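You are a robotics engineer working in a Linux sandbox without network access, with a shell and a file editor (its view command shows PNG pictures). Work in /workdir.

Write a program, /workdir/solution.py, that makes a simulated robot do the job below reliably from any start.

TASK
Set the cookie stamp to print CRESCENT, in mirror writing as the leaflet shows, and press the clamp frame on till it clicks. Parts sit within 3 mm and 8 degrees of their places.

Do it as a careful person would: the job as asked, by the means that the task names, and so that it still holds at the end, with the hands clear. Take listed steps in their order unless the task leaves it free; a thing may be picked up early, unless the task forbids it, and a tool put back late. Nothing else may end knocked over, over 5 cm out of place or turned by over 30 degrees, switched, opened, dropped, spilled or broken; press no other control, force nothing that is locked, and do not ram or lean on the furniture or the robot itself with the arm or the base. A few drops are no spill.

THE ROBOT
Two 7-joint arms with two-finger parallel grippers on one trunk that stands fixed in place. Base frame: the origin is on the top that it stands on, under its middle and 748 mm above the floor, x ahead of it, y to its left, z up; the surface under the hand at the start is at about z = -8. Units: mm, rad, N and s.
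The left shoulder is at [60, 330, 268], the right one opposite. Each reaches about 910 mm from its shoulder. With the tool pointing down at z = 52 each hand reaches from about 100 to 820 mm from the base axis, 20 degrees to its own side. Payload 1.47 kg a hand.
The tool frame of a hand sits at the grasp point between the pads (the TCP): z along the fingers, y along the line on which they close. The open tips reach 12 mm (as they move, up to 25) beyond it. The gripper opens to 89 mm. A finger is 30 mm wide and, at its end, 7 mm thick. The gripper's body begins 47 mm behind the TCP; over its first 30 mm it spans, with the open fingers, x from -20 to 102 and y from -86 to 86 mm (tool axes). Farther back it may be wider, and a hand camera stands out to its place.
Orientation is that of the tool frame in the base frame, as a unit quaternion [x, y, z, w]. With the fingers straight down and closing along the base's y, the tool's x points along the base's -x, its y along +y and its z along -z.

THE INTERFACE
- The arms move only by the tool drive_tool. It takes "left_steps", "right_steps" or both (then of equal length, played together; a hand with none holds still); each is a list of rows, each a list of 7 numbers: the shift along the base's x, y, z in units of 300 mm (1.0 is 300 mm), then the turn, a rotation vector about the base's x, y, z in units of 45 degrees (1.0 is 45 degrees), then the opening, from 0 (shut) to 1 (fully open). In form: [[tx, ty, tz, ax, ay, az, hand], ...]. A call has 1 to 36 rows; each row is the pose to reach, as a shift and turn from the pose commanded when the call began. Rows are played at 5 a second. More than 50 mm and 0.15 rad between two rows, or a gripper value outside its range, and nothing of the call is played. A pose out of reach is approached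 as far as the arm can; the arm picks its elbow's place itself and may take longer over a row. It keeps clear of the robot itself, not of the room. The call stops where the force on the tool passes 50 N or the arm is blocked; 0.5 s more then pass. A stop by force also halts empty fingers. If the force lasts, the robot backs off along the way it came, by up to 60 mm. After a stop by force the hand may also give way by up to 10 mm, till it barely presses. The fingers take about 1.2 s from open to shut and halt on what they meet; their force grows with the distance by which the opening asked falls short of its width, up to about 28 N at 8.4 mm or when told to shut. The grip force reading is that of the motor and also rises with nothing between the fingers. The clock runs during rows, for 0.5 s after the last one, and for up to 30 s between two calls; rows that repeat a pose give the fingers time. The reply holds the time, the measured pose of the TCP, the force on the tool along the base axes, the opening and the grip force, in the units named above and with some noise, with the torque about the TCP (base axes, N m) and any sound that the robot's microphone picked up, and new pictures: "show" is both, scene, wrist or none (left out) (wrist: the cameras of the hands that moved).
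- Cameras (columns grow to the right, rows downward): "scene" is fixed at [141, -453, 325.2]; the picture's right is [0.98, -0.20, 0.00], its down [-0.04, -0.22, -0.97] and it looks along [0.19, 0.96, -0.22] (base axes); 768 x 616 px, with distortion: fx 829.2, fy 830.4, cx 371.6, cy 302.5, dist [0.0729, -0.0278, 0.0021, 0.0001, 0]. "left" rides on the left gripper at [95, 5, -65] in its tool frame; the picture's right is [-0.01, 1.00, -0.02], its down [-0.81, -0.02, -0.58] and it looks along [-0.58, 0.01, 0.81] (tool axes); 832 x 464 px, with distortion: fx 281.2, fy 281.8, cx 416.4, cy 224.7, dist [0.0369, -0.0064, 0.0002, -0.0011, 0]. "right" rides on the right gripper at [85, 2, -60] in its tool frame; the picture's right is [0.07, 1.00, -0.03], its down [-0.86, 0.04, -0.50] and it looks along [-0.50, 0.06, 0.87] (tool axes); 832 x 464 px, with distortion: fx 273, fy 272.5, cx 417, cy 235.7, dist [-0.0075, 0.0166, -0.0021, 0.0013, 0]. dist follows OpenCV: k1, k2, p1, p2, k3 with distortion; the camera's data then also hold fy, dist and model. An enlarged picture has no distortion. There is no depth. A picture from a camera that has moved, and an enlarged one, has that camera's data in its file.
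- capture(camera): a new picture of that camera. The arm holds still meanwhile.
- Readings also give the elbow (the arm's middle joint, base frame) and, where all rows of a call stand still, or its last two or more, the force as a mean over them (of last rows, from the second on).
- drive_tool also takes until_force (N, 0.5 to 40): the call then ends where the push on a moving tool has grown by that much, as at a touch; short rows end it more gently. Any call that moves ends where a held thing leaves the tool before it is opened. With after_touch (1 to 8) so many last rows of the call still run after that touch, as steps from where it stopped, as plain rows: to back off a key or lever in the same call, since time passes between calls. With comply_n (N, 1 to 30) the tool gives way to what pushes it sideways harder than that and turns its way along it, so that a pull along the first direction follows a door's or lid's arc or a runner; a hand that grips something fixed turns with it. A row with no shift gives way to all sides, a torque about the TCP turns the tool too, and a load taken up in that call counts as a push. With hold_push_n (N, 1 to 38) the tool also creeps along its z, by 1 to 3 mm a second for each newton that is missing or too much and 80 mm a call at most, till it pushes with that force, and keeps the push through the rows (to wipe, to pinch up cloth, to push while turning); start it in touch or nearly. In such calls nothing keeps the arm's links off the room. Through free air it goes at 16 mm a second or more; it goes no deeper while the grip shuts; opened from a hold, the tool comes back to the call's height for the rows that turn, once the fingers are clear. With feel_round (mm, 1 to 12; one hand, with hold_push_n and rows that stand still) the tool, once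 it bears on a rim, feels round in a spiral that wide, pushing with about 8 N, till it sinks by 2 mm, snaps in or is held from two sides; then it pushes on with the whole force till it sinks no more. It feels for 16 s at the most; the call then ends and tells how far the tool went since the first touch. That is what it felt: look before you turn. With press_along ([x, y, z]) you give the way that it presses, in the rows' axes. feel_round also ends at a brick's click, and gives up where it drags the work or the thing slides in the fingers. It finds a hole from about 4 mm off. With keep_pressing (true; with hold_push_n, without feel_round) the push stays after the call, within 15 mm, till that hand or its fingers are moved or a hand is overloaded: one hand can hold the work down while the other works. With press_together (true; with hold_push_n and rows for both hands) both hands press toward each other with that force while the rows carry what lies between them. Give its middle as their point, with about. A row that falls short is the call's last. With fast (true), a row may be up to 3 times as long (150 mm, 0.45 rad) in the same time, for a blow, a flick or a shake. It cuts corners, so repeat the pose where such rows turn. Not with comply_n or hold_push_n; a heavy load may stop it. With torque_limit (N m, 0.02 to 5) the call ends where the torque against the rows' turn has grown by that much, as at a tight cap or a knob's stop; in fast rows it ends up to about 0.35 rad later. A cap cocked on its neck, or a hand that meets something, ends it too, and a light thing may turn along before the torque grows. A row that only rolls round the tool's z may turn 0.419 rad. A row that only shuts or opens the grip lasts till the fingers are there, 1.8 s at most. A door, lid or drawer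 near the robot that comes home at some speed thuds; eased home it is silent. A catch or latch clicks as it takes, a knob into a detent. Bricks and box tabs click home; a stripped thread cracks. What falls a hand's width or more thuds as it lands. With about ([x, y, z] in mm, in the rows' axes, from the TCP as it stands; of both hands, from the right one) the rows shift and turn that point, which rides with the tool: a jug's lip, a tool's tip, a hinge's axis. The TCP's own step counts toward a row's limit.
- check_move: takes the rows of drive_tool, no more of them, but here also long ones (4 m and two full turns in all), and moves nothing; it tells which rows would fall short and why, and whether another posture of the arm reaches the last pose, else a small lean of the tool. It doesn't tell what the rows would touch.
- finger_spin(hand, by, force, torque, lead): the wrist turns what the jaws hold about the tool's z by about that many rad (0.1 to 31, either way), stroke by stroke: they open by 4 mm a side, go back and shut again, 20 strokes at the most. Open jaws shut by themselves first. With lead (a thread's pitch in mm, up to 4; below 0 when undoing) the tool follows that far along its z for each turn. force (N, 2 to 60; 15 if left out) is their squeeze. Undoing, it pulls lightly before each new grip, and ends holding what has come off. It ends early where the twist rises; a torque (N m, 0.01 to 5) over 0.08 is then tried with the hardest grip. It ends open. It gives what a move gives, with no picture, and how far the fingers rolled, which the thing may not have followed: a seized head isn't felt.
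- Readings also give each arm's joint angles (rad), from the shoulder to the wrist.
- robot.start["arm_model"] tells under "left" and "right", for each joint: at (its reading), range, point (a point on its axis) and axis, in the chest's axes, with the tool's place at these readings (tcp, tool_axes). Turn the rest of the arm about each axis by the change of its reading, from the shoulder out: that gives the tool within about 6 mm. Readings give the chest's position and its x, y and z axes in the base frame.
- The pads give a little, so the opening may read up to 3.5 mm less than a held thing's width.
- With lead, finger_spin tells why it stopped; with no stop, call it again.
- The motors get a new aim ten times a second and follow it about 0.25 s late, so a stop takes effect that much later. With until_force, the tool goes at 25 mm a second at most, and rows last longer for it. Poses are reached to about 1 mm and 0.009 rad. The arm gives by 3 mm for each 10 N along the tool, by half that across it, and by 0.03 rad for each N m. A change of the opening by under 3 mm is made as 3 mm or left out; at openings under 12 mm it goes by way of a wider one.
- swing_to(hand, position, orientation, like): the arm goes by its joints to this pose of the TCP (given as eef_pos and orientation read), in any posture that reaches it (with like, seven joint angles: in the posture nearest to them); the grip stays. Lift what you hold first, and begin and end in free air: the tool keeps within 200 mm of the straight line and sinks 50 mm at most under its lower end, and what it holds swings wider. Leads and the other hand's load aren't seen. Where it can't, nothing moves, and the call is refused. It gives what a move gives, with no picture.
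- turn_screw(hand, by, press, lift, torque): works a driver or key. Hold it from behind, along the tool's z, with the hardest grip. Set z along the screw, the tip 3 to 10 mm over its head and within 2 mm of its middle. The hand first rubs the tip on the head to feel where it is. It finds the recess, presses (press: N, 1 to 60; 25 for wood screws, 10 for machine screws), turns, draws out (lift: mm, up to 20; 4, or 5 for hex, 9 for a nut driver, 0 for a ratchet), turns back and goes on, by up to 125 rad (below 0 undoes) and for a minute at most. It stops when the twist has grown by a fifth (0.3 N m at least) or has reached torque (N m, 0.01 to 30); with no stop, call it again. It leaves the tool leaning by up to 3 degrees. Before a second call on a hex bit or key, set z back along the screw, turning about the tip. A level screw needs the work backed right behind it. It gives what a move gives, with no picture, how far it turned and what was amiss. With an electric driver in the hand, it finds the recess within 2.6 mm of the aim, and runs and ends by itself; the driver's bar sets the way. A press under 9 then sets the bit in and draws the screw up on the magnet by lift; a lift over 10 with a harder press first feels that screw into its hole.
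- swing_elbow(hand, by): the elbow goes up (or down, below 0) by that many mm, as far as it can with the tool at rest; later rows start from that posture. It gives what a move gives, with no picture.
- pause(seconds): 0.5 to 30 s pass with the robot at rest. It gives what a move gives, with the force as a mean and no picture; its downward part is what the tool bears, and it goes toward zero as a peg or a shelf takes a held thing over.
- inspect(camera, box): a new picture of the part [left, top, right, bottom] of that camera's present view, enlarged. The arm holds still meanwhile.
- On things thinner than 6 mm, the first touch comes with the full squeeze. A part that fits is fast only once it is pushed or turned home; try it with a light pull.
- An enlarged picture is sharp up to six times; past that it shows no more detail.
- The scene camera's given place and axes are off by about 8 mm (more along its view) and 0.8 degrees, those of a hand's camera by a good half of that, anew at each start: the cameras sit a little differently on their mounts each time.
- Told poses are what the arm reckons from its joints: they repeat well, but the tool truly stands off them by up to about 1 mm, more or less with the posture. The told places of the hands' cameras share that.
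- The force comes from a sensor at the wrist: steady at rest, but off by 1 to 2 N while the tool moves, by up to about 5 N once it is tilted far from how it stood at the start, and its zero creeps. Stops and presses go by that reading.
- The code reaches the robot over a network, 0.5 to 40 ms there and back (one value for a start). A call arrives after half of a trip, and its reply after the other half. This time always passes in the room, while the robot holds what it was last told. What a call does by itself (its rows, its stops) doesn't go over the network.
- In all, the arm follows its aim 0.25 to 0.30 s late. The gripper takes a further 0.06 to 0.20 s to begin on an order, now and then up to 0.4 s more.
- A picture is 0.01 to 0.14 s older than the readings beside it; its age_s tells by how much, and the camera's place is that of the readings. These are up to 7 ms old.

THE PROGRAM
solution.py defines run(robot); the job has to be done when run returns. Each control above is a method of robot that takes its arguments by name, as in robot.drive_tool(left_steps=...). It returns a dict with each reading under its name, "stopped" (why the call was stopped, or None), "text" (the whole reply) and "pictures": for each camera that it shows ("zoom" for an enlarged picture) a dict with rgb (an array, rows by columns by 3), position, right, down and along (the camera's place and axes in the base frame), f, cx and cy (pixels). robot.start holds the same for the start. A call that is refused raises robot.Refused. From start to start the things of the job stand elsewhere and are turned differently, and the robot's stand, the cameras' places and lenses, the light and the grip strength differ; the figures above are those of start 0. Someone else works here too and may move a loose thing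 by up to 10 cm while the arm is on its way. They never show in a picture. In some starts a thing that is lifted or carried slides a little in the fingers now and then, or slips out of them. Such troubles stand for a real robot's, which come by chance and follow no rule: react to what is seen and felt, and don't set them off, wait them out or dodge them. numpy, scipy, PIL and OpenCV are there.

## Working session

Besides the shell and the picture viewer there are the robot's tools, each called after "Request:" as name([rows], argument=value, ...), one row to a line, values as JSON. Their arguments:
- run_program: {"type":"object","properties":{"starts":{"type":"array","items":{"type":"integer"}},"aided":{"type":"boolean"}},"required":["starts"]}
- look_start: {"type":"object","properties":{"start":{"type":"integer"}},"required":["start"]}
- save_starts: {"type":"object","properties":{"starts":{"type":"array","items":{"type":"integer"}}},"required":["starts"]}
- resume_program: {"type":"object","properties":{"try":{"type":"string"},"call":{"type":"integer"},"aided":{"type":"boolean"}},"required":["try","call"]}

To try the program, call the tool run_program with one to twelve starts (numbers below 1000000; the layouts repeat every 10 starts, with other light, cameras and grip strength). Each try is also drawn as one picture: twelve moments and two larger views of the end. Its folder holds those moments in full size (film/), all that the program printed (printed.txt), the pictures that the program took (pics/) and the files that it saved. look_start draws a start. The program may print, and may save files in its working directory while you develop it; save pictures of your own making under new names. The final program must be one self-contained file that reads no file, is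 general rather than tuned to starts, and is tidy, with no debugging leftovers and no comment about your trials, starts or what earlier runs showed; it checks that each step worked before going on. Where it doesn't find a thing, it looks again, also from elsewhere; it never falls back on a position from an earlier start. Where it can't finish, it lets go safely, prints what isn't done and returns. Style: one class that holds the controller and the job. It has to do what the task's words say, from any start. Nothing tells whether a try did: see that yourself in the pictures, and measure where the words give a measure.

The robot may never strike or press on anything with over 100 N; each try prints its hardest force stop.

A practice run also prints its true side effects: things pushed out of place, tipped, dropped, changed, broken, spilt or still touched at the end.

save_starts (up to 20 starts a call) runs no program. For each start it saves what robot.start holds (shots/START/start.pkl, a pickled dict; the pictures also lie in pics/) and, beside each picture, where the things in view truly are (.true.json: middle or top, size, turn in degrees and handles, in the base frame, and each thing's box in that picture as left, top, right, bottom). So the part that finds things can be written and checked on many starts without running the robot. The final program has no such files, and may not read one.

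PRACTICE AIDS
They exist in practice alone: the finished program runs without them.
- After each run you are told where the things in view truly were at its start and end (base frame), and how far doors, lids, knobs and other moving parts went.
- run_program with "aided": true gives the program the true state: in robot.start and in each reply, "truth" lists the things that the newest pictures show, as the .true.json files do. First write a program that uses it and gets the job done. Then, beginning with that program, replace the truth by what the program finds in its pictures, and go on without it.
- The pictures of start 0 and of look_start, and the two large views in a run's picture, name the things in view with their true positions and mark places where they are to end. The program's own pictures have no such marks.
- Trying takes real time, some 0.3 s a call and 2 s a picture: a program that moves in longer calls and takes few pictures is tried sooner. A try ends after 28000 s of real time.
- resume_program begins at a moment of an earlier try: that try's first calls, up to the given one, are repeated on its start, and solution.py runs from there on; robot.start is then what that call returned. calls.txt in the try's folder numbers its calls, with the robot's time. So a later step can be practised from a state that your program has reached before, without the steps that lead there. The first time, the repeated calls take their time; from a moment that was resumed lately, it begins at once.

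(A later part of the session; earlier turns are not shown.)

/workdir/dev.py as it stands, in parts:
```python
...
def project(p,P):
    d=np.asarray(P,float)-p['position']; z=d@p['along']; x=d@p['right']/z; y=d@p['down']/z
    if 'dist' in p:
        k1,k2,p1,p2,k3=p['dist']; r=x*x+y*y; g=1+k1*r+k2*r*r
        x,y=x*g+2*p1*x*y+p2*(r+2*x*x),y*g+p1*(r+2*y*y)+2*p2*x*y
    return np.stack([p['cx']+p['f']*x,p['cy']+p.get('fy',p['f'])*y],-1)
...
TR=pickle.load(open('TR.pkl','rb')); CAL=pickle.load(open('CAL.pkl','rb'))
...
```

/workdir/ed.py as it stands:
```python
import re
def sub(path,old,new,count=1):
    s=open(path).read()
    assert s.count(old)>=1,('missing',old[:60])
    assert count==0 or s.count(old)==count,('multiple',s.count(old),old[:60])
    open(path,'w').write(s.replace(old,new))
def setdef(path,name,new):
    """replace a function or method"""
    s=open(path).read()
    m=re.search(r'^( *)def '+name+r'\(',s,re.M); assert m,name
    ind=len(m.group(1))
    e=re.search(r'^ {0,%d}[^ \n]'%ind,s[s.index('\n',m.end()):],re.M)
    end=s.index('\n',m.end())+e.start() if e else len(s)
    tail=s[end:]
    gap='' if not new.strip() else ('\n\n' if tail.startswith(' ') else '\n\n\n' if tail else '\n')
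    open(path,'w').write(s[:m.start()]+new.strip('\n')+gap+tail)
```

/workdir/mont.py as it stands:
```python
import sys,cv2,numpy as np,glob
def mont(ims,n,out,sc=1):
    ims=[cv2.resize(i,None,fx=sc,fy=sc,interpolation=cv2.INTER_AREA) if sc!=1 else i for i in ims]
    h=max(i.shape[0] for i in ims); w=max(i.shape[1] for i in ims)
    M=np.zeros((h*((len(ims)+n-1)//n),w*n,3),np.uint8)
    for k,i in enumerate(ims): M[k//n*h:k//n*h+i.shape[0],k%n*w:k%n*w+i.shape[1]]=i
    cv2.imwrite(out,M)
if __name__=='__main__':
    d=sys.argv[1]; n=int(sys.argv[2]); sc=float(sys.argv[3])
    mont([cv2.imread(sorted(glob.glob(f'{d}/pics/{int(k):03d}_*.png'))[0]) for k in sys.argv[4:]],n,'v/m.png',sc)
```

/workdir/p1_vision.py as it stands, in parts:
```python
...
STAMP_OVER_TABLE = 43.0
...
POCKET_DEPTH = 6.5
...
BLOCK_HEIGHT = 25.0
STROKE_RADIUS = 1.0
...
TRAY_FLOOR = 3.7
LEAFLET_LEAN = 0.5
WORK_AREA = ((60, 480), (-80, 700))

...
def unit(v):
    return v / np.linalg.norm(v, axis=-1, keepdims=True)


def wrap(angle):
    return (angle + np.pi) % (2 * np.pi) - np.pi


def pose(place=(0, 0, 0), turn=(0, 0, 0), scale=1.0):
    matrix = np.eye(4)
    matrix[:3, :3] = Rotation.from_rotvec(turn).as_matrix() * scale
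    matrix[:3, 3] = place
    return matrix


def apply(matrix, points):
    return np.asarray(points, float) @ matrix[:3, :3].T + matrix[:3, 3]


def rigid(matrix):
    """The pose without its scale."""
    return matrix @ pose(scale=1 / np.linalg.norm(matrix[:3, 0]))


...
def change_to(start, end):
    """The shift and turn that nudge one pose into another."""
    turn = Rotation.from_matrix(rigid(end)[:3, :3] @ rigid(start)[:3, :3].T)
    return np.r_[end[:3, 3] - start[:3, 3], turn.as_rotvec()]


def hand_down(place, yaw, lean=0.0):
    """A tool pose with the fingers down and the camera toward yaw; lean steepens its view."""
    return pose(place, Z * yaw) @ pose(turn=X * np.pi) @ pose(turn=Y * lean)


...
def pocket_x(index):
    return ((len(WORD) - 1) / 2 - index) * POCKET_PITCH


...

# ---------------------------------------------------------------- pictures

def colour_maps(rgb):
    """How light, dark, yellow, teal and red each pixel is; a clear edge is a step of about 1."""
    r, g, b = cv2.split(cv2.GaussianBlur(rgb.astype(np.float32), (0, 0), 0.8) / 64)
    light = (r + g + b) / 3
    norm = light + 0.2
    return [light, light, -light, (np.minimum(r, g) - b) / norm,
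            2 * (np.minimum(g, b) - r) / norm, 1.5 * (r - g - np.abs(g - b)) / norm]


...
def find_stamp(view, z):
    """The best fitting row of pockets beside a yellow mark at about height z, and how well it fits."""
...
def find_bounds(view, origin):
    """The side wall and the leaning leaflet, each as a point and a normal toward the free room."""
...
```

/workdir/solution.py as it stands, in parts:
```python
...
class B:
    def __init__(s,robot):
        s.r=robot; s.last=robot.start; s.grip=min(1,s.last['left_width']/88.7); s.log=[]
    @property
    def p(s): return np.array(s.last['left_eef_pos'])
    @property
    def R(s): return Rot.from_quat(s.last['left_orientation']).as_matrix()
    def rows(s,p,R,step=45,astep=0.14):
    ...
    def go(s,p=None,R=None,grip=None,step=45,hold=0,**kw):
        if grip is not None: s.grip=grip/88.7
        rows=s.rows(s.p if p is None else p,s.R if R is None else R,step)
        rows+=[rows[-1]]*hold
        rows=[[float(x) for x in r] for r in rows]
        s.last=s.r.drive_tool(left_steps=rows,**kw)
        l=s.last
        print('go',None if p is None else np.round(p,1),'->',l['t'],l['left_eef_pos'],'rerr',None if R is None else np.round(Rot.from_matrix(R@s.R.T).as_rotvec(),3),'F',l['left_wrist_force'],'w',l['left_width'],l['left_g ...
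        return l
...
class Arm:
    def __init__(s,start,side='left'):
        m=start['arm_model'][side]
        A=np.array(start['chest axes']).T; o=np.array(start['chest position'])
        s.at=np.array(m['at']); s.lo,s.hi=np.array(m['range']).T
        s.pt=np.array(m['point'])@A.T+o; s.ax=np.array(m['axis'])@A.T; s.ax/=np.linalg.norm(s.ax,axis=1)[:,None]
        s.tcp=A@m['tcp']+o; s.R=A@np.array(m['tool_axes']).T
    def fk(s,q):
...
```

```bash
cd /workdir; python3 - <<'E'
from ed import *
P='p1_vision.py'
sub(P,'LEAFLET_LEAN = 0.5\n','''LEAFLET_LEAN = 0.52
OPEN = 88.7
TIP = 24.5            # how far the nearly shut tips reach beyond the TCP
PAD_HALF = 15.0
''')
sub(P,'light = (r + g + b) / 3\n','light = (r + g + b) / 3 + 0.01\n')
E
cat > p2_arm.py <<'E'


# ---------------------------------------------------------------- arm model

def arm_frames(model, joints):
    """For each posture: the tool's pose, a point on each joint's axis, and these axes."""
    joints = np.atleast_2d(joints)
    turns = (joints - model["at"])[:, :, None] * model["axis"]
    turns = Rotation.from_rotvec(turns.reshape(-1, 3)).as_matrix().reshape(-1, 7, 3, 3)
    turn, shift, points, axes = np.tile(np.eye(3), (len(joints), 1, 1)), model["chest"], [], []
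    for i, point in enumerate(model["point"]):
        points.append(turn @ point + shift)
        axes.append(turn @ model["axis"][i])
        turn = turn @ turns[:, i]
        shift = points[-1] - turn @ point
    tools = np.tile(np.eye(4), (len(joints), 1, 1))
    tools[:, :3, :3], tools[:, :3, 3] = turn @ model["tool_axes"].T, turn @ model["tcp"] + shift
    return tools, np.stack(points, axis=1), np.stack(axes, axis=1)


def solve_arm(model, goal, seeds):
    """The postures, one from each seed that leads to one, that put the tool at the goal."""
    joints = np.array(seeds, float)
    for _ in range(22):
        tools, points, axes = arm_frames(model, joints)
        error = np.c_[(goal[:3, 3] - tools[:, :3, 3]) / 300,
                      Rotation.from_matrix(goal[:3, :3] @ tools[:, :3, :3].transpose(0, 2, 1)).as_rotvec()]
        effect = np.concatenate([np.cross(axes, tools[:, None, :3, 3] - points) / 300, axes], axis=2)
        step = (effect @ np.linalg.solve(effect.transpose(0, 2, 1) @ effect + 1e-3 * np.eye(6),
                                         error[..., None]))[..., 0]
        joints += step / np.maximum(1, 2 * np.abs(step).max(axis=1, keepdims=True))
    return wrap(joints[np.abs(error).max(axis=1) < 1e-3])


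def joint_room(model, joints):
    """How far each posture stays from the nearest end of a joint's range."""
    return np.minimum(joints - model["range"][:, 0], model["range"][:, 1] - joints).min(axis=-1)


def hand_balls(opening):
    """Balls (x, y, z, radius in tool axes) that enclose the fingers, their links, the body and the camera."""
    side = [(x, opening / 2 + 5, 17, 8) for x in (-8, 8)] + [(x, 32, -130, 21) for x in (-18, 18)]
    side += [(x, 37, -62, 16) for x in (-9, 9)] + [(0, 45 + 0.36 * opening, -48, 12), (0, 42, -162, 14)]
    side += [(-43, 7, z, 14) for z in (-84, -102)] + [(93, 5, -77, 21)]
    return np.vstack([side, np.multiply(side, (1, -1, 1, 1))])


def arm_balls(points, axes):
    """Middles and radii of balls that enclose the elbow, the forearm and the wrist."""
    elbow, wrist, hinge, forearm, knuckle = points[:, 3], points[:, 5], axes[:, 3], axes[:, 4], axes[:, 5]
    middles = [elbow + 85 * hinge, elbow - 55 * hinge, wrist + 230 * forearm + 85 * hinge,
               wrist + 230 * forearm - 10 * hinge, wrist + 90 * forearm - 55 * knuckle,
               wrist - 55 * knuckle, wrist + 10 * knuckle]
    return np.stack(middles, axis=1), np.full(len(middles), 47.0)


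def camera_pose(picture):
    matrix = np.eye(4)
    matrix[:3] = np.c_[picture["right"], picture["down"], picture["along"], picture["position"]]
    return matrix


class CookieStampJob:
    """The controller and the job. A step that can't be done raises RuntimeError."""

    def __init__(self, robot):
        self.robot = robot
        self.reading = robot.start
        self.aim = self.tool                 # the commanded pose
        self.opening = OPEN                  # the commanded opening
        self.model = {name: np.array(value, float) for name, value in robot.start["arm_model"]["left"].items()}
        self.model["chest"] = np.array(robot.start["chest position"])
        self.lens = robot.start["pictures"]["left"]
        self.mount = np.linalg.inv(self.tool) @ camera_pose(self.lens)
        self.correction = np.eye(4)          # from the camera's told pose to its true one
        self.random = np.random.default_rng(0)
        self.bounds = []                     # the wall and the leaflet
        self.stamp = None
        self.size = 1.0
        self.blocks = []                     # the loose letter blocks, as (letter, pose)
        self.frame = None
        self.filled = 0                      # how many pockets hold their letter
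        self.load = np.zeros((0, 4))         # balls round what the hand holds

    # ------------------------------------------------------------ state

    @property
    def tool(self):
        return pose(self.reading["left_eef_pos"], Rotation.from_quat(self.reading["left_orientation"]).as_rotvec())

    @property
    def joints(self):
        return np.array(self.reading["left_joint angles"])

    @property
    def table(self):
        return self.stamp[2, 3] - STAMP_OVER_TABLE * self.size

    @property
    def skyline(self):
        """The height of the tallest thing that the hand passes over."""
        return self.stamp[2, 3] + (BLOCK_HEIGHT + STROKE_RADIUS - POCKET_DEPTH) * self.size

    # ------------------------------------------------------------ moving

    def drive(self, goal, step=30.0, rest=0, **options):
        """Moves the tool straight to a pose. Tells why it stopped short, or None."""
        change = change_to(self.aim, goal)
        count = max(np.linalg.norm(change[:3]) / step, np.linalg.norm(change[3:]) / 0.12, 1)
        count = min(int(np.ceil(count)), 36 - rest)
        shares = np.minimum(np.arange(1, count + rest + 1) / count, 1)
        rows = [np.r_[s * change[:3] / 300, s * change[3:] / (np.pi / 4), self.opening / OPEN].tolist() for s in shares]
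        self.reading = self.robot.drive_tool(left_steps=rows, **options)
        self.aim = self.tool if self.reading["stopped"] else goal
        self.note("drive", goal) #DBG
        return self.reading["stopped"]

    def grip(self, opening):
        self.opening = opening
        self.drive(self.aim)

    def room(self, joints, opening, floor):
        """For each posture, the least gap between the arm, hand or load and what stands around."""
        tools, points, axes = arm_frames(self.model, joints)
        carried = np.vstack([hand_balls(opening), self.load])
        hand = carried[:, :3] @ tools[:, :3, :3].transpose(0, 2, 1) + tools[:, None, :3, 3]
        links, thickness = arm_balls(points, axes)
        middles, radii = np.concatenate([hand, links], axis=1), np.r_[carried[:, 3], thickness + 12]
        gaps = [(middles - point) @ normal - radii for point, normal in self.bounds]
        gaps.append(middles[..., 2] - radii - floor)
        gaps.append(np.linalg.norm(middles[..., :2], axis=2) - radii - 55)
        gaps.append(np.linalg.norm((hand - points[:, :1])[..., :2], axis=2) - carried[:, 3] - 58)
        return np.concatenate(gaps, axis=1).min(axis=1)

    def postures(self, goal, opening, near, flipped=None):
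        """The clear postures for a tool pose and what each costs from the posture near, best first.

        With the wrist flipped, the hand hangs on the shoulder's side of it and reaches closer in.
        """
        seeds = self.random.uniform((-1.6, -1, -1.6, 1.8, -3, -1.2, -3), (1.6, 0.5, 1.6, 3, 3, 1.2, 3), (160, 7))
        joints = solve_arm(self.model, goal, np.vstack([seeds, near + self.random.normal(0, 0.2, (20, 7))]))
        joints = joints[(joint_room(self.model, joints) > 0.15) & (np.abs(joints[:, 0]) < 2.2)]
        if flipped is not None:
            joints = joints[(joints[:, 5] < 0) == flipped]
        if not len(joints):
            return joints, np.zeros(0)
        room = self.room(joints, opening, -np.inf)
        cost = (np.linalg.norm((joints - near) * (1, 1, 1, 1, 1.5, 1, 0.3), axis=1) + 3 * joints[:, 1] ** 2
                + np.maximum(0, 40 - room) / 12 + 6 * np.maximum(0, 0.35 - joint_room(self.model, joints)))
        order = [i for i in np.argsort(cost) if room[i] > 6 and abs(joints[i, 1]) < 1.3]
        return joints[order], cost[order]

    def find_way(self, end):
        """Postures that lead from here to the posture end, clear of everything; None if there are none."""
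        start, width = self.joints, self.reading["left_width"]
        shares = np.linspace(0, 1, 21)[:, None]
        bends = self.random.normal(0, 1, (300, 7)) * np.linspace(0, 0.6, 300)[:, None] * (1, 1, 1, 1, 1, 1, 2)
        ways = start + shares * (end - start) + np.sin(np.pi * shares) * bends[:, None]
        room = self.room(ways.reshape(-1, 7), width, self.skyline - 16).reshape(len(ways), -1)
        needed = np.minimum(20, np.minimum(room[0, 0] + 30 * shares, room[0, -1] + 30 * shares[::-1]) - 3)[:, 0]
        clear = (room >= needed).all(axis=1) & (joint_room(self.model, ways[:, 2:]) > 0.08).all(axis=1)
        if not clear.any():
            return None
        ways, bends = ways[clear], bends[clear]
        tracks = arm_frames(self.model, ways.reshape(-1, 7))[0][:, :3, 3].reshape(len(ways), -1, 3)
        lengths = np.linalg.norm(np.diff(tracks, axis=1), axis=2).sum(axis=1)
        best = np.argmin(lengths + 300 * np.linalg.norm(bends, axis=1))
        simple = not bends[best].any() and np.abs(end - start)[:6].max() < 1
        return ways[best][-1:] if simple else ways[best][5::5]

    def travel(self, goal, flipped=None, like=None):
        """Brings the tool to a pose above the skyline, with the elbow kept off the wall."""
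        self.rise()
        ends, _ = self.postures(goal, self.reading["left_width"], self.joints if like is None else like, flipped)
        for end in ends[[i for i in (0, 1, 3, 6, 10, 16, 25) if i < len(ends)]]:
            way = self.find_way(end)
            if way is not None and all(self.swing(joints) for joints in way):
                return
            print("  no way to", end.round(2), way is None) #DBG
        raise RuntimeError("the arm found no clear way")

    def swing(self, joints):
        goal = arm_frames(self.model, joints)[0][0]
        try:
            self.reading = self.robot.swing_to(hand="left", position=goal[:3, 3].tolist(), like=joints.tolist(),
                                               orientation=Rotation.from_matrix(goal[:3, :3]).as_quat().tolist())
        except self.robot.Refused:
            print("  refused", joints.round(2), goal[:3, 3].round()) #DBG
            return False
        self.aim = self.tool if self.reading["stopped"] else goal
        self.note("swing %s off %.2f" % (joints.round(2), np.abs(joints - self.joints).max()), goal) #DBG
        if self.reading["stopped"]:
            raise RuntimeError(self.reading["stopped"])
        return True

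    def lifted(self, tool):
        """The tool pose, raised till the hand and its load are above the skyline."""
        balls = np.vstack([hand_balls(self.reading["left_width"]), self.load])
        lowest = (apply(tool, balls[:, :3])[:, 2] - balls[:, 3]).min()
        return pose(Z * max(0, self.skyline + 10 - lowest)) @ tool

    def rise(self):
        goal = self.lifted(self.aim)
        if goal[2, 3] > self.aim[2, 3] + 2:
            self.drive(goal, step=15)

    # ------------------------------------------------------------ looking

    def look(self, points=None):
        """A picture from the hand's camera, enlarged as far as these points still fit in it."""
        low, high = np.zeros(2), np.array(self.lens["rgb"].shape[1::-1], float)
        if points is not None:
            local = apply(np.linalg.inv(self.tool @ self.mount @ self.correction), points)
            local = np.clip(local / np.maximum(local[:, 2:], 1), -1.6, 1.6)
            lens = np.array([[self.lens["f"], 0, self.lens["cx"]], [0, self.lens["f"], self.lens["cy"]], Z])
            uv = cv2.projectPoints(local, np.zeros(3), np.zeros(3), lens, self.lens.get("dist"))[0][:, 0]
            uv = np.clip(uv, low, high)
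            span = high * np.clip((np.ptp(uv, axis=0) / high).max(), 1 / 6, 1)
            low = np.clip((uv.min(axis=0) + uv.max(axis=0) - span) / 2, 0, high - span)
            high = low + span
        self.reading = {**self.reading, **self.robot.pause(seconds=0.5)}
        picture = self.robot.inspect(camera="left", box=[round(v) for v in (*low, *high)])["pictures"]["zoom"]
        told = camera_pose(picture)
        self.keep(picture) #DBG
        return {"told": told, "camera": told @ self.correction, "f": picture["f"],
                "centre": np.array([picture["cx"], picture["cy"]]), "maps": colour_maps(picture["rgb"])}

    def look_at(self, where, half):
        """A picture of a rectangle round a pose."""
        return self.look(apply(where, [(x * half[0], y * half[1], 0) for x in (-1, 1) for y in (-1, 1)]))
E
cat > p9_dbg.py <<'E'


import pickle, sys, traceback
np.set_printoptions(suppress=True, precision=2, linewidth=220)
LOG = []
def _note(self, what, goal):
    r = self.reading
    extra = {k: v for k, v in r.items() if not k.startswith(("left_", "right_", "chest", "left joints")) and k not in ("t", "text", "pictures", "truth", "stopped")}
    print("   ", r["t"], what, self.tool[:3, 3], "err", change_to(goal, self.tool)[:3].round(1), "F", r["left_wrist_force"], "w", r["left_width"], r["stopped"] or "", extra or "")
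def _keep(self, picture):
    f = sys._getframe(2)
    while f.f_code.co_name in ("look", "look_at"): f = f.f_back
    LOG.append(dict(tag=f.f_code.co_name, pic={k: v for k, v in picture.items() if k != "rgb"}, tool=self.tool, correction=self.correction, stamp=self.stamp,
                    size=self.size, filled=self.filled, width=self.reading["left_width"], joints=self.joints, truth=self.reading.get("truth"), t=self.reading["t"],
                    loc={k: v for k, v in f.f_locals.items() if isinstance(v, (str, int, float)) or (isinstance(v, np.ndarray) and v.size <= 16)}))
    print("    pic", len(LOG) - 1, f.f_code.co_name)
CookieStampJob.note, CookieStampJob.keep = _note, _keep
_run = run
def run(robot):
    import contextlib
    with open("trace.txt", "w") as out, contextlib.redirect_stdout(out):
        try: _run(robot)
        except Exception: traceback.print_exc(file=out); raise
        finally: pickle.dump(LOG, open("log.pkl", "wb"))
    print(open("trace.txt").read().splitlines()[-1][:200])
E
cat > build.py <<'E'
import sys,re
parts=['p1_vision.py','p2_arm.py']+[a for a in sys.argv[1:] if a.endswith('.py')]
s=''.join(open(p).read() for p in parts)
if 'final' in sys.argv: s=''.join(l for l in s.splitlines(True) if '#DBG' not in l)
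else: s+=open('p9_dbg.py').read()
open('solution.py','w').write(s); compile(s,'solution.py','exec')
E
cat > x_cal.py <<'E'

    def work(self):
        self.robot.drive_tool(right_steps=[[0, -k / 8, k / 80, 0, 0, 0, 1] for k in range(1, 9)])
        self.drive(hand_down((380, min(330, self.tool[1, 3] - 30), 300), np.pi - 0.1, 0.52))
        wide = self.look()
        self.stamp, q = find_stamp(self.look_at(pose((250, 330, 30)), (130, 230)), 33)
        print(self.stamp, q)
        eye = wide["camera"][:3, 3]
        self.stamp[:3, 3] = eye + (self.stamp[:3, 3] - eye) * (33 - eye[2]) / (self.stamp[2, 3] - eye[2])
        self.bounds = find_bounds(wide, self.stamp[:3, 3] - Z * 43)
        for x in (170, 20, -130):
            self.look_at(self.stamp @ pose((x, 100, -12)), (110, 75))
        self.grip(50)
        for x, z, yaw, lean in ((0, 170, 180, 0), (25, 100, 180, 0), (-5, 100, 180, 0), (-25, 100, 0, 0), (5, 100, 0, 0), (0, 170, 0, 0), (0, 170, 90, 0.3)):
            self.travel(rigid(self.stamp) @ hand_down((x, 0, z), np.radians(yaw), lean), flipped=True)
            self.look_at(self.stamp, (95, 35))


def run(robot):
    CookieStampJob(robot).work()
E
python3 build.py x_cal.py; cat > t2.py <<'E'
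from dev import *
import solution as M, time
class Fake:
    class Refused(Exception): pass
    def __init__(s,st): s.start=st; s.r=dict(st)
    def swing_to(s,hand,position,orientation,like):
        s.r=dict(s.r,left_eef_pos=position,left_orientation=orientation); s.r['left_joint angles']=like; return s.r
def setup(s):
    st=pickle.load(open(f'shots/{s}/start.pkl','rb')); J=M.CookieStampJob(Fake(st))
    T=[t for t in TR[s%10] if t['name']=='stamp block'][0]; Lf=max([t for t in TR[s%10] if t['name']=='leaflet'],key=lambda t:t['centre'][1])
    J.size=T['size'][0]/160; J.stamp=M.pose([*T['centre'][:2],T['foot_top_z'][1]],M.Z*np.radians(T['yaw']),J.size); ex=M.unit(J.stamp[:3,0])
    a=np.radians(Lf['yaw']+90); n=np.array([np.cos(a),np.sin(a),0])
    J.bounds=[(J.stamp[:3,3]-245*ex,ex),(np.array([*Lf['centre'][:2],J.table])-n*Lf['size'][1]/2,M.Z*.497-n*.868)]
    J.robot.r['left_width']=24; J.reading=J.robot.r
    return J
if __name__=='__main__':
  for s in range(10):
    J=setup(s); t0=time.time()
    print('start',s,'room at start',J.room(J.joints,88,-99).round())
    for i in (0,7):
        for yaw in (np.pi,0):
            g=M.rigid(J.stamp)@M.hand_down((M.pocket_x(i)*J.size-7,0,35),yaw)
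            q,c=J.postures(g,24,J.joints,True); qr,cr=J.postures(g,24,J.joints,False)
            if s in(1,7,9): print('  place',i,round(yaw),q[:1],J.room(q[:1],24,-99).round() if len(q) else None,'R ok' if len(qr) else '')
    out=[]
    for t in TR[s]:
        if t['name'].startswith('letter') and t['name'][7] in 'cresnt' and t['name'].endswith('block'):
            o=t['name'][7]+':'
            for yaw in (np.pi,0):
                g=M.pose([*t['centre'][:2],t['foot_top_z'][1]],M.Z*np.radians(t['yaw']))@M.hand_down((-7,0,15),yaw)
                q,c=J.postures(g,24,J.joints)
                o+=('F' if (q[:,5]<0).any() else '')+('R' if (q[:,5]>0).any() else '')+'/'
            out.append(o[:-1])
    print('  ',*out,round(time.time()-t0,1))
E
python3 t2.py
```

```text
start 0 room at start [33.]
   c:FR/FR r:FR/FR e:FR/FR s:FR/FR c:FR/FR e:FR/FR n:FR/FR t:R/R 0.4
start 1 room at start [66.]
  place 0 3 [[-1.28  0.38  1.64  2.6   2.51 -0.67 -0.69]] [48.] R ok
  place 0 0 [[-1.62 -0.28  1.56  2.57 -2.65 -0.63  1.1 ]] [113.] R ok
  place 7 3 [[-1.46  0.17  1.22  2.51  2.86 -0.6  -1.59]] [42.] R ok
  place 7 0 [[-1.5   0.19  1.27  2.51  2.82 -0.6   1.6 ]] [39.] R ok
   c:FR/FR r:FR/FR e:FR/FR s:FR/FR c:FR/FR e:FR/FR n:FR/FR t:FR/FR 0.5
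start 2 room at start [5.]
   c:FR/FR r:FR/FR e:FR/FR s:FR/FR c:FR/FR e:R/ n:FR/FR t:FR/FR 0.4
start 3 room at start [74.]
   c:FR/FR r:/R e:FR/FR s:FR/FR c:FR/FR e:R/R n:FR/FR t:FR/FR 0.5
start 4 room at start [49.]
   c:FR/FR r:FR/FR e:FR/FR s:FR/FR c:R/R e:FR/FR n:FR/FR t:R/ 0.5
start 5 room at start [7.]
   c:/R r:FR/FR e:FR/FR s:FR/FR c:FR/FR e:R/R n:FR/FR t:FR/FR 0.5
start 6 room at start [75.]
   c:FR/FR r:FR/FR e:FR/FR s:FR/FR c:FR/FR e:R/R n:FR/FR t:R/R 0.5
start 7 room at start [15.]
  place 0 3 [[-0.7  -0.29  1.3   2.63 -2.66 -0.64 -1.55]] [88.] R ok
  place 0 0 [[-0.74 -0.36  1.31  2.65 -2.57 -0.67  1.48]] [74.] R ok
  place 7 3 [[-0.93 -0.32  0.89  2.77 -2.71 -0.62 -2.17]] [26.] 
  place 7 0 [[-0.95 -0.33  0.9   2.77 -2.69 -0.63  0.95]] [25.] 
   c:FR/FR r:FR/FR e:FR/FR s:FR/FR c:R/R e:FR/FR n:/ t:FR/FR 0.5
start 8 room at start [21.]
   c:/ r:FR/FR e:FR/FR s:R/R c:FR/FR e:FR/FR n:FR/FR t:FR/FR 0.4
start 9 room at start [98.]
  place 0 3 [[ 0.54 -0.35 -0.63  2.87  2.77 -0.58 -1.1 ]] [21.] 
  place 0 0 [[ 0.6  -0.36 -0.66  2.88  2.74 -0.59  2.09]] [21.] 
  place 7 3 [[ 0.39 -0.31 -1.09  2.74  2.65 -0.61 -1.63]] [53.] 
  place 7 0 [[ 0.37 -0.29 -1.08  2.74  2.67 -0.6   1.48]] [55.] 
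   c:FR/FR r:FR/FR e:FR/FR s:FR/FR c:FR/FR e:FR/FR n:FR/FR t:R/R 0.5
```

```bash
cd /workdir && ls && cat p1_vision.py
```

```text
CAL.pkl
TR.pkl
base.py
build.py
dev.py
dump.py
ed.py
g0.py
kin.py
kk.py
mont.py
p1_vision.py
p2_arm.py
p9_dbg.py
pics
runs
shots
solution.py
start0
t1.py
t2.py
v
x_cal.py
"""Sets the cookie stamp to CRESCENT in mirror writing and presses the clamp frame on.

The left hand does the job, guided by its own camera. Lengths are in mm and angles in rad.
A pose is a 4x4 matrix in the base frame. The kit's shapes are given for a stamp 160 mm long;
its true size is measured, and the poses of its parts carry that scale.
"""
import cv2
import numpy as np
from scipy.ndimage import gaussian_filter1d, map_coordinates
from scipy.optimize import least_squares
from scipy.spatial.transform import Rotation

WORD = "CRESCENT"
X, Y, Z = np.eye(3)

# Stamp: origin in the middle of its top, x away from the yellow end, y toward the letters' heads.
STAMP_HALF = (80.0, 20.4)
STAMP_OVER_TABLE = 43.0
MARK_LENGTH = 11.4
POCKET_PITCH = 17.5
POCKET_HALF = (7.2, 9.65)
POCKET_DEPTH = 6.5
# Letter block: origin in the middle of its sole, y toward the letter's head.
FOOT_HALF = (6.7, 9.22)
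FOOT_HEIGHT = 6.3
BODY_HALF = (6.4, 7.05)
BLOCK_HEIGHT = 25.0
STROKE_RADIUS = 1.0
# Clamp frame: origin in the middle of its underside; its outline is that of the stamp.
FRAME_HEIGHT = 12.3
WINDOW_HALF = (68.6, 8.05)
TRAY_FLOOR = 3.7
LEAFLET_LEAN = 0.52
OPEN = 88.7
TIP = 24.5            # how far the nearly shut tips reach beyond the TCP
PAD_HALF = 15.0
WORK_AREA = ((60, 480), (-80, 700))

# The strokes of the mirrored letters, as seen from above.
GLYPHS = {
    "C": [[(-3.6, 3.6), (-2.0, 4.7), (-0.3, 5.0), (1.3, 4.6), (2.7, 3.5), (3.6, 1.9), (3.9, 0),
           (3.6, -1.9), (2.7, -3.5), (1.3, -4.6), (-0.3, -5.0), (-2.0, -4.7), (-3.6, -3.6)]],
    "R": [[(3.8, -5), (3.8, 5), (-1.3, 5), (-2.6, 4.6), (-3.5, 3.7), (-3.8, 2.4), (-3.5, 1.1),
           (-2.6, 0.2), (-1.3, -0.2), (3.8, -0.2)], [(-0.5, -0.2), (-3.8, -5)]],
    "E": [[(-3.8, 5), (3.8, 5), (3.8, -5), (-3.8, -5)], [(3.8, 0), (-2.4, 0)]],
    "S": [[(-3.4, 3.4), (-1.9, 4.7), (0.3, 5), (2.5, 4.4), (3.6, 3), (3.4, 1.5), (1.8, 0.4), (0, 0),
           (-1.9, -0.4), (-3.5, -1.5), (-3.8, -3), (-2.6, -4.4), (-0.3, -5), (2, -4.7), (3.6, -3.4)]],
    "N": [[(3.8, -5), (3.8, 5), (-3.8, -5), (-3.8, 5)]],
    "T": [[(-4.2, 5), (4.2, 5)], [(0, 5), (0, -5)]],
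    "A": [[(-4.2, -5), (0, 5), (4.2, -5)], [(-2.8, -1.8), (2.8, -1.8)]],
    "L": [[(3.8, 5), (3.8, -5), (-3.8, -5)]],
}

# What falls off across an edge. A LIT edge also shows where a top meets its own shaded wall.
LIGHT, LIT, DARK, YELLOW, TEAL, RED = range(6)


# ---------------------------------------------------------------- poses

def unit(v):
    return v / np.linalg.norm(v, axis=-1, keepdims=True)


def wrap(angle):
    return (angle + np.pi) % (2 * np.pi) - np.pi


def pose(place=(0, 0, 0), turn=(0, 0, 0), scale=1.0):
    matrix = np.eye(4)
    matrix[:3, :3] = Rotation.from_rotvec(turn).as_matrix() * scale
    matrix[:3, 3] = place
    return matrix


def apply(matrix, points):
    return np.asarray(points, float) @ matrix[:3, :3].T + matrix[:3, 3]


def rigid(matrix):
    """The pose without its scale."""
    return matrix @ pose(scale=1 / np.linalg.norm(matrix[:3, 0]))


def heading(matrix):
    return np.arctan2(matrix[1, 0], matrix[0, 0])


def nudged(matrix, change):
    """The pose shifted by change[:3] and turned about its own origin by change[3:]."""
    moved = pose(turn=change[3:6]) @ matrix
    moved[:3, 3] = matrix[:3, 3] + change[:3]
    return moved


def change_to(start, end):
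    """The shift and turn that nudge one pose into another."""
    turn = Rotation.from_matrix(rigid(end)[:3, :3] @ rigid(start)[:3, :3].T)
    return np.r_[end[:3, 3] - start[:3, 3], turn.as_rotvec()]


def hand_down(place, yaw, lean=0.0):
    """A tool pose with the fingers down and the camera toward yaw; lean steepens its view."""
    return pose(place, Z * yaw) @ pose(turn=X * np.pi) @ pose(turn=Y * lean)


# ---------------------------------------------------------------- shapes

def rim(a, b, face, other_face, radius, colour, spacing):
    """Samples of a rounded edge, one per row: axis point, direction, both faces, radius, colour."""
    count = max(1, round(np.linalg.norm(b - a) / spacing))
    points = a + np.outer((np.arange(count) + 0.5) / count, b - a)
    return np.c_[points, np.tile(np.r_[unit(b - a), face, other_face, radius, colour], (count, 1))]


def box(half, low, high, radius, colour, spacing, x=0.0, hollow=False):
    """The edges of a box, or of a window through a plate."""
    middle = np.array([x, 0, (low + high) / 2])
    outward = np.array([-1, -1, 1]) if hollow else np.ones(3)
    inner = np.r_[half, (high - low) / 2] - radius * outward
    edges = [(X, Y, Z), (Y, Z, X)] if hollow else [(X, Y, Z), (Y, Z, X), (Z, X, Y)]
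    return np.vstack([rim(middle + (a + b - along) * inner, middle + (a + b + along) * inner,
                          a * outward, b * outward, radius, colour, spacing)
                      for along, u, v in edges for a in (u, -u) for b in (v, -v)])


def glyph(letter):
    """Both flanks of the raised strokes, except where another stroke joins or comes close."""
    flanks = []
    for stroke in GLYPHS[letter]:
        points = np.c_[stroke, np.full(len(stroke), BLOCK_HEIGHT)]
            side = unit(np.cross(Z, b - a))
            flanks += [rim(a, b, s, s, STROKE_RADIUS, RED, 0.5) for s in (side, -side)]
    flanks = np.vstack(flanks)
    beside = flanks[:, :3] + 1.6 * STROKE_RADIUS * flanks[:, 6:9]
    room = np.linalg.norm(beside[:, None] - flanks[:, :3], axis=2).min(axis=1)
    return flanks[room > 1.5 * STROKE_RADIUS]


def pocket_x(index):
    return ((len(WORD) - 1) / 2 - index) * POCKET_PITCH


def stamp_shape(first_empty=0):
    """The outline of the stamp's top and the rims of its empty pockets."""
    edges = np.vstack([box(STAMP_HALF, -POCKET_DEPTH, 0, 1.0, DARK, 2.5)]
                      + [box(POCKET_HALF, -POCKET_DEPTH, 0, 1.0, LIT, 2.5, pocket_x(i), hollow=True)
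                         for i in range(first_empty, len(WORD))])
    return edges[edges[:, 2] > -1.01]


def frame_shape():
    return np.vstack([box(STAMP_HALF, 0, FRAME_HEIGHT, 0.4, TEAL, 1.5),
                      box(WINDOW_HALF, 0, FRAME_HEIGHT, 0.4, TEAL, 1.5, hollow=True)])


def block_shape(letter):
    return np.vstack([glyph(letter), box(FOOT_HALF, 0, FOOT_HEIGHT, 0.9, LIGHT, 0.6),
                      box(BODY_HALF, FOOT_HEIGHT, BLOCK_HEIGHT, 0.9, LIGHT, 0.6)])


# ---------------------------------------------------------------- pictures

def colour_maps(rgb):
    """How light, dark, yellow, teal and red each pixel is; a clear edge is a step of about 1."""
    r, g, b = cv2.split(cv2.GaussianBlur(rgb.astype(np.float32), (0, 0), 0.8) / 64)
    light = (r + g + b) / 3 + 0.01
    norm = light + 0.2
    return [light, light, -light, (np.minimum(r, g) - b) / norm,
            2 * (np.minimum(g, b) - r) / norm, 1.5 * (r - g - np.abs(g - b)) / norm]


def pixels(view, points):
    local = apply(np.linalg.inv(view["camera"]), points)
    return view["centre"] + view["f"] * local[..., :2] / np.maximum(local[..., 2:], 1.0)


def sample(view, colour, points):
    """A colour map's values where these points show; NaN outside the picture."""
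    uv = pixels(view, points)
    return map_coordinates(view["maps"][colour], [uv[..., 1], uv[..., 0]], order=1, cval=np.nan)


def on_level(view, uv, z):
    """The points at height z that show at these pixels."""
    uv = (np.asarray(uv) - view["centre"]) / view["f"]
    rays = uv @ view["camera"][:3, :2].T + view["camera"][:3, 2]
    eye = view["camera"][:3, 3]
    return eye + rays * (z - eye[2]) / np.minimum(rays[..., 2:], -1e-3)


def blobs(view, colour, level, z, smallest, largest):
    """The patches of a colour that cover so many square mm at height z, each as its points."""
    count, labels, stats, _ = cv2.connectedComponentsWithStats(np.uint8(view["maps"][colour] > level))
    for i in range(1, count):
        left, top, width, height, area = stats[i]
        if area >= 12:
            rows, columns = np.nonzero(labels[top:top + height, left:left + width] == i)
            uv = np.c_[columns + left, rows + top]
            a, b, c = on_level(view, uv.mean(axis=0) + [[0, 0], [1, 0], [0, 1]], z)
            if smallest < area * np.linalg.norm(np.cross(b - a, c - a)) < largest:
                yield on_level(view, uv, z)


def outline(shape, eye):
    """Where the rounded edges show from the eye: points, directions across, and which do show."""
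    axis, along, face, other_face = (shape[:, i:i + 3] for i in (0, 3, 6, 9))
    corner, lit = unit(face + other_face), shape[:, 13] == LIT
    out = unit(np.cross(along, axis - eye))
    out *= np.sign(np.sum(out * np.where(lit[:, None], corner * (X + Y), corner), axis=1))[:, None]
    grazed = np.minimum(np.sum(out * face, axis=1), np.sum(out * other_face, axis=1)) > 0
    return axis + np.where(grazed[:, None], out, corner) * shape[:, 12:13], out, grazed | lit


def trace(view, shape, where, reach):
    """Seeks the shape's outline within reach mm of where it should show.

    Gives the outline's points (in the shape's axes), the normals of the planes of sight in
    which they were found (in the camera's axes), and how many points were sought.
    """
    eye = apply(np.linalg.inv(where), view["camera"][:3, 3])
    points, out, shows = outline(shape, eye)
    step = 0.5 * np.median(np.linalg.norm(points - eye, axis=1)) / view["f"]
    offsets = step * np.arange(-round(reach / step) - 5, round(reach / step) + 6)
    across = apply(where, points[:, None] + out[:, None] * offsets[:, None])
    values = np.full(across.shape[:2], np.nan)
    for colour in np.unique(shape[:, 13]):
        chosen = shows & (shape[:, 13] == colour)
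        values[chosen] = sample(view, int(colour), across[chosen])
    sought = np.isfinite(values).all(axis=1)
    fall = -gaussian_filter1d(np.nan_to_num(values), 1.5, axis=1, order=1, mode="nearest")
    best = 1 + np.argmax((fall * np.exp(-0.7 * (offsets / offsets[-1]) ** 2))[:, 1:-1], axis=1)
    rows = np.arange(len(shape))
    for _ in range(2):
        uphill = np.argmax([fall[rows, best + i] for i in (-1, 0, 1)], axis=0) - 1
        best = np.clip(best + uphill, 1, len(offsets) - 2)
    before, peak, after = (fall[rows, best + i] for i in (-1, 0, 1))
    found = sought & (peak > 0.007) & (peak > np.maximum(before, after))
    between = 0.5 * (after - before) / np.maximum(2 * peak - before - after, 1e-9)
    seen = points + out * (offsets[best] + step * between)[:, None]
    normals = np.cross(shape[:, 3:6], seen - eye) @ where[:3, :3].T @ view["camera"][:3, :3]
    return points[found], unit(normals[found]), int(sought.sum())


def misfit(camera, where, traced):
    """By how many mm the traced points miss their planes of sight."""
    points, normals, _ = traced
    return np.sum(apply(np.linalg.inv(camera) @ where, points) * normals, axis=1)


def fit(views, shape, guess, slack, reaches):
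    """Refines a pose that is known to within slack (three shifts and three turns).

    Gives the pose and the share of the outline that was found in its place.
    """
    slack = np.asarray(slack, float)
    change = np.zeros(6)
    for reach in reaches:
        traces = [trace(view, shape, nudged(guess, change * slack), reach) for view in views]
        tolerance = max(0.1, reach / 5)

        def misses(c):
            where = nudged(guess, c * slack)
            return np.concatenate([misfit(v["camera"], where, t) for v, t in zip(views, traces)])

        change = least_squares(lambda c: np.r_[softened(misses(c) / tolerance), 2 * c], change).x
    fitting = np.sum(np.abs(misses(change)) < 2.5 * tolerance)
    return nudged(guess, change * slack), fitting / max(30, sum(t[2] for t in traces))


def softened(errors):
    """Errors rescaled so that their squares give little weight to outliers."""
    return np.sign(errors) * np.sqrt(np.log1p(errors ** 2))


def support(view, shape, guesses, width):
    """For each of many similar poses, how much of the shape's outline shows within width mm of it."""
    guesses = np.asarray(guesses)
    eye = apply(np.linalg.inv(guesses[len(guesses) // 2]), view["camera"][:3, 3])
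    points, out, shows = outline(shape, eye)
    total = 0
    for colour in np.unique(shape[:, 13]):
        chosen = shows & (shape[:, 13] == colour)
        inside, outside = (sample(view, int(colour), (points + side * out)[chosen]
                                  @ guesses[:, :3, :3].transpose(0, 2, 1) + guesses[:, None, :3, 3])
                           for side in (-width, width))
        total += np.nansum(np.tanh((inside - outside) / 0.12), axis=1)
    return total / shows.sum()


def find_stamp(view, z):
    """The best fitting row of pockets beside a yellow mark at about height z, and how well it fits."""
    shape = stamp_shape()
    to_middle = pose(X * (STAMP_HALF[0] - MARK_LENGTH / 2))
    variants = np.array([pose((x, y, 0), scale=size) @ to_middle for size in np.arange(0.84, 1.17, 0.012)
                         for x in (-3, -1.5, 0, 1.5) for y in (-1.5, 0, 1.5)])
    yaws = np.radians(np.arange(0, 360, 1.0))
    best = None, 0.0
    for patch in blobs(view, YELLOW, 0.7 * np.percentile(view["maps"][YELLOW], 99.98), z, 70, 700):
        mark = np.median(patch, axis=0)
        if mark[0] > WORK_AREA[0][1]:
            continue
        rays = [pose(mark, Z * yaw) for yaw in yaws]
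        rays.sort(key=lambda ray: -support(view, shape[::3], ray @ variants[7::12], 1.5).max())
        scores = np.array([support(view, shape, ray @ variants, 1.0) for ray in rays[:8]])
        if scores.max() > 0.2:
            ray, variant = np.unravel_index(scores.argmax(), scores.shape)
            found = fit([view], shape, rays[ray] @ variants[variant], (9, 9, 9, 0.01, 0.01, 0.1), (2.5, 1.5, 1.2))
            best = max(best, found, key=lambda f: f[1])
    return best



def find_line(view, origin, headings, distances, span, rating):
    """The best rated line on the table, as a point on it and its normal (away from origin)."""
    best = -np.inf, None, None
    for angle in headings:
        normal = np.array([np.cos(angle), np.sin(angle), 0])
        lines = origin + normal * distances[:, None, None] + np.cross(Z, normal) * span[:, None]
        scores = np.nan_to_num(rating(lambda colour, off: sample(view, colour, lines + normal * off))).mean(axis=1)
        best = max(best, (scores.max(), origin + normal * distances[scores.argmax()], normal), key=lambda b: b[0])
    print("line", best) #DBG
    return best[1:]


def find_bounds(view, origin):
    """The side wall and the leaning leaflet, each as a point and a normal toward the free room."""
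    def wall_foot(look):
        return np.clip(np.minimum(look(LIGHT, -12), look(LIGHT, 16)) / look(LIGHT, 0) - 1, -0.4, 0.4) \
            - np.abs(look(YELLOW, -12) - look(YELLOW, 16))

    def sheet_edge(look):
        step = np.minimum(look(LIGHT, 3), look(LIGHT, 22)) / np.maximum(look(LIGHT, -3), look(LIGHT, -14))
        return np.clip(step - 1, 0, 0.2) * (np.abs(look(YELLOW, -14) - look(YELLOW, 22)) < 0.08)

    wall = find_line(view, origin, np.radians(np.arange(60, 120, 0.5)), np.arange(130, 420, 1.5),
                     np.arange(-150, 150, 6), wall_foot)
    edge, away = find_line(view, origin, np.radians(np.arange(-40, 40, 0.5)), np.arange(90, 340, 1.5),
                           np.arange(-300, 240, 8), sheet_edge)
    return [(wall[0], -wall[1]), (edge, Z * np.sin(LEAFLET_LEAN) - away * np.cos(LEAFLET_LEAN))]
```

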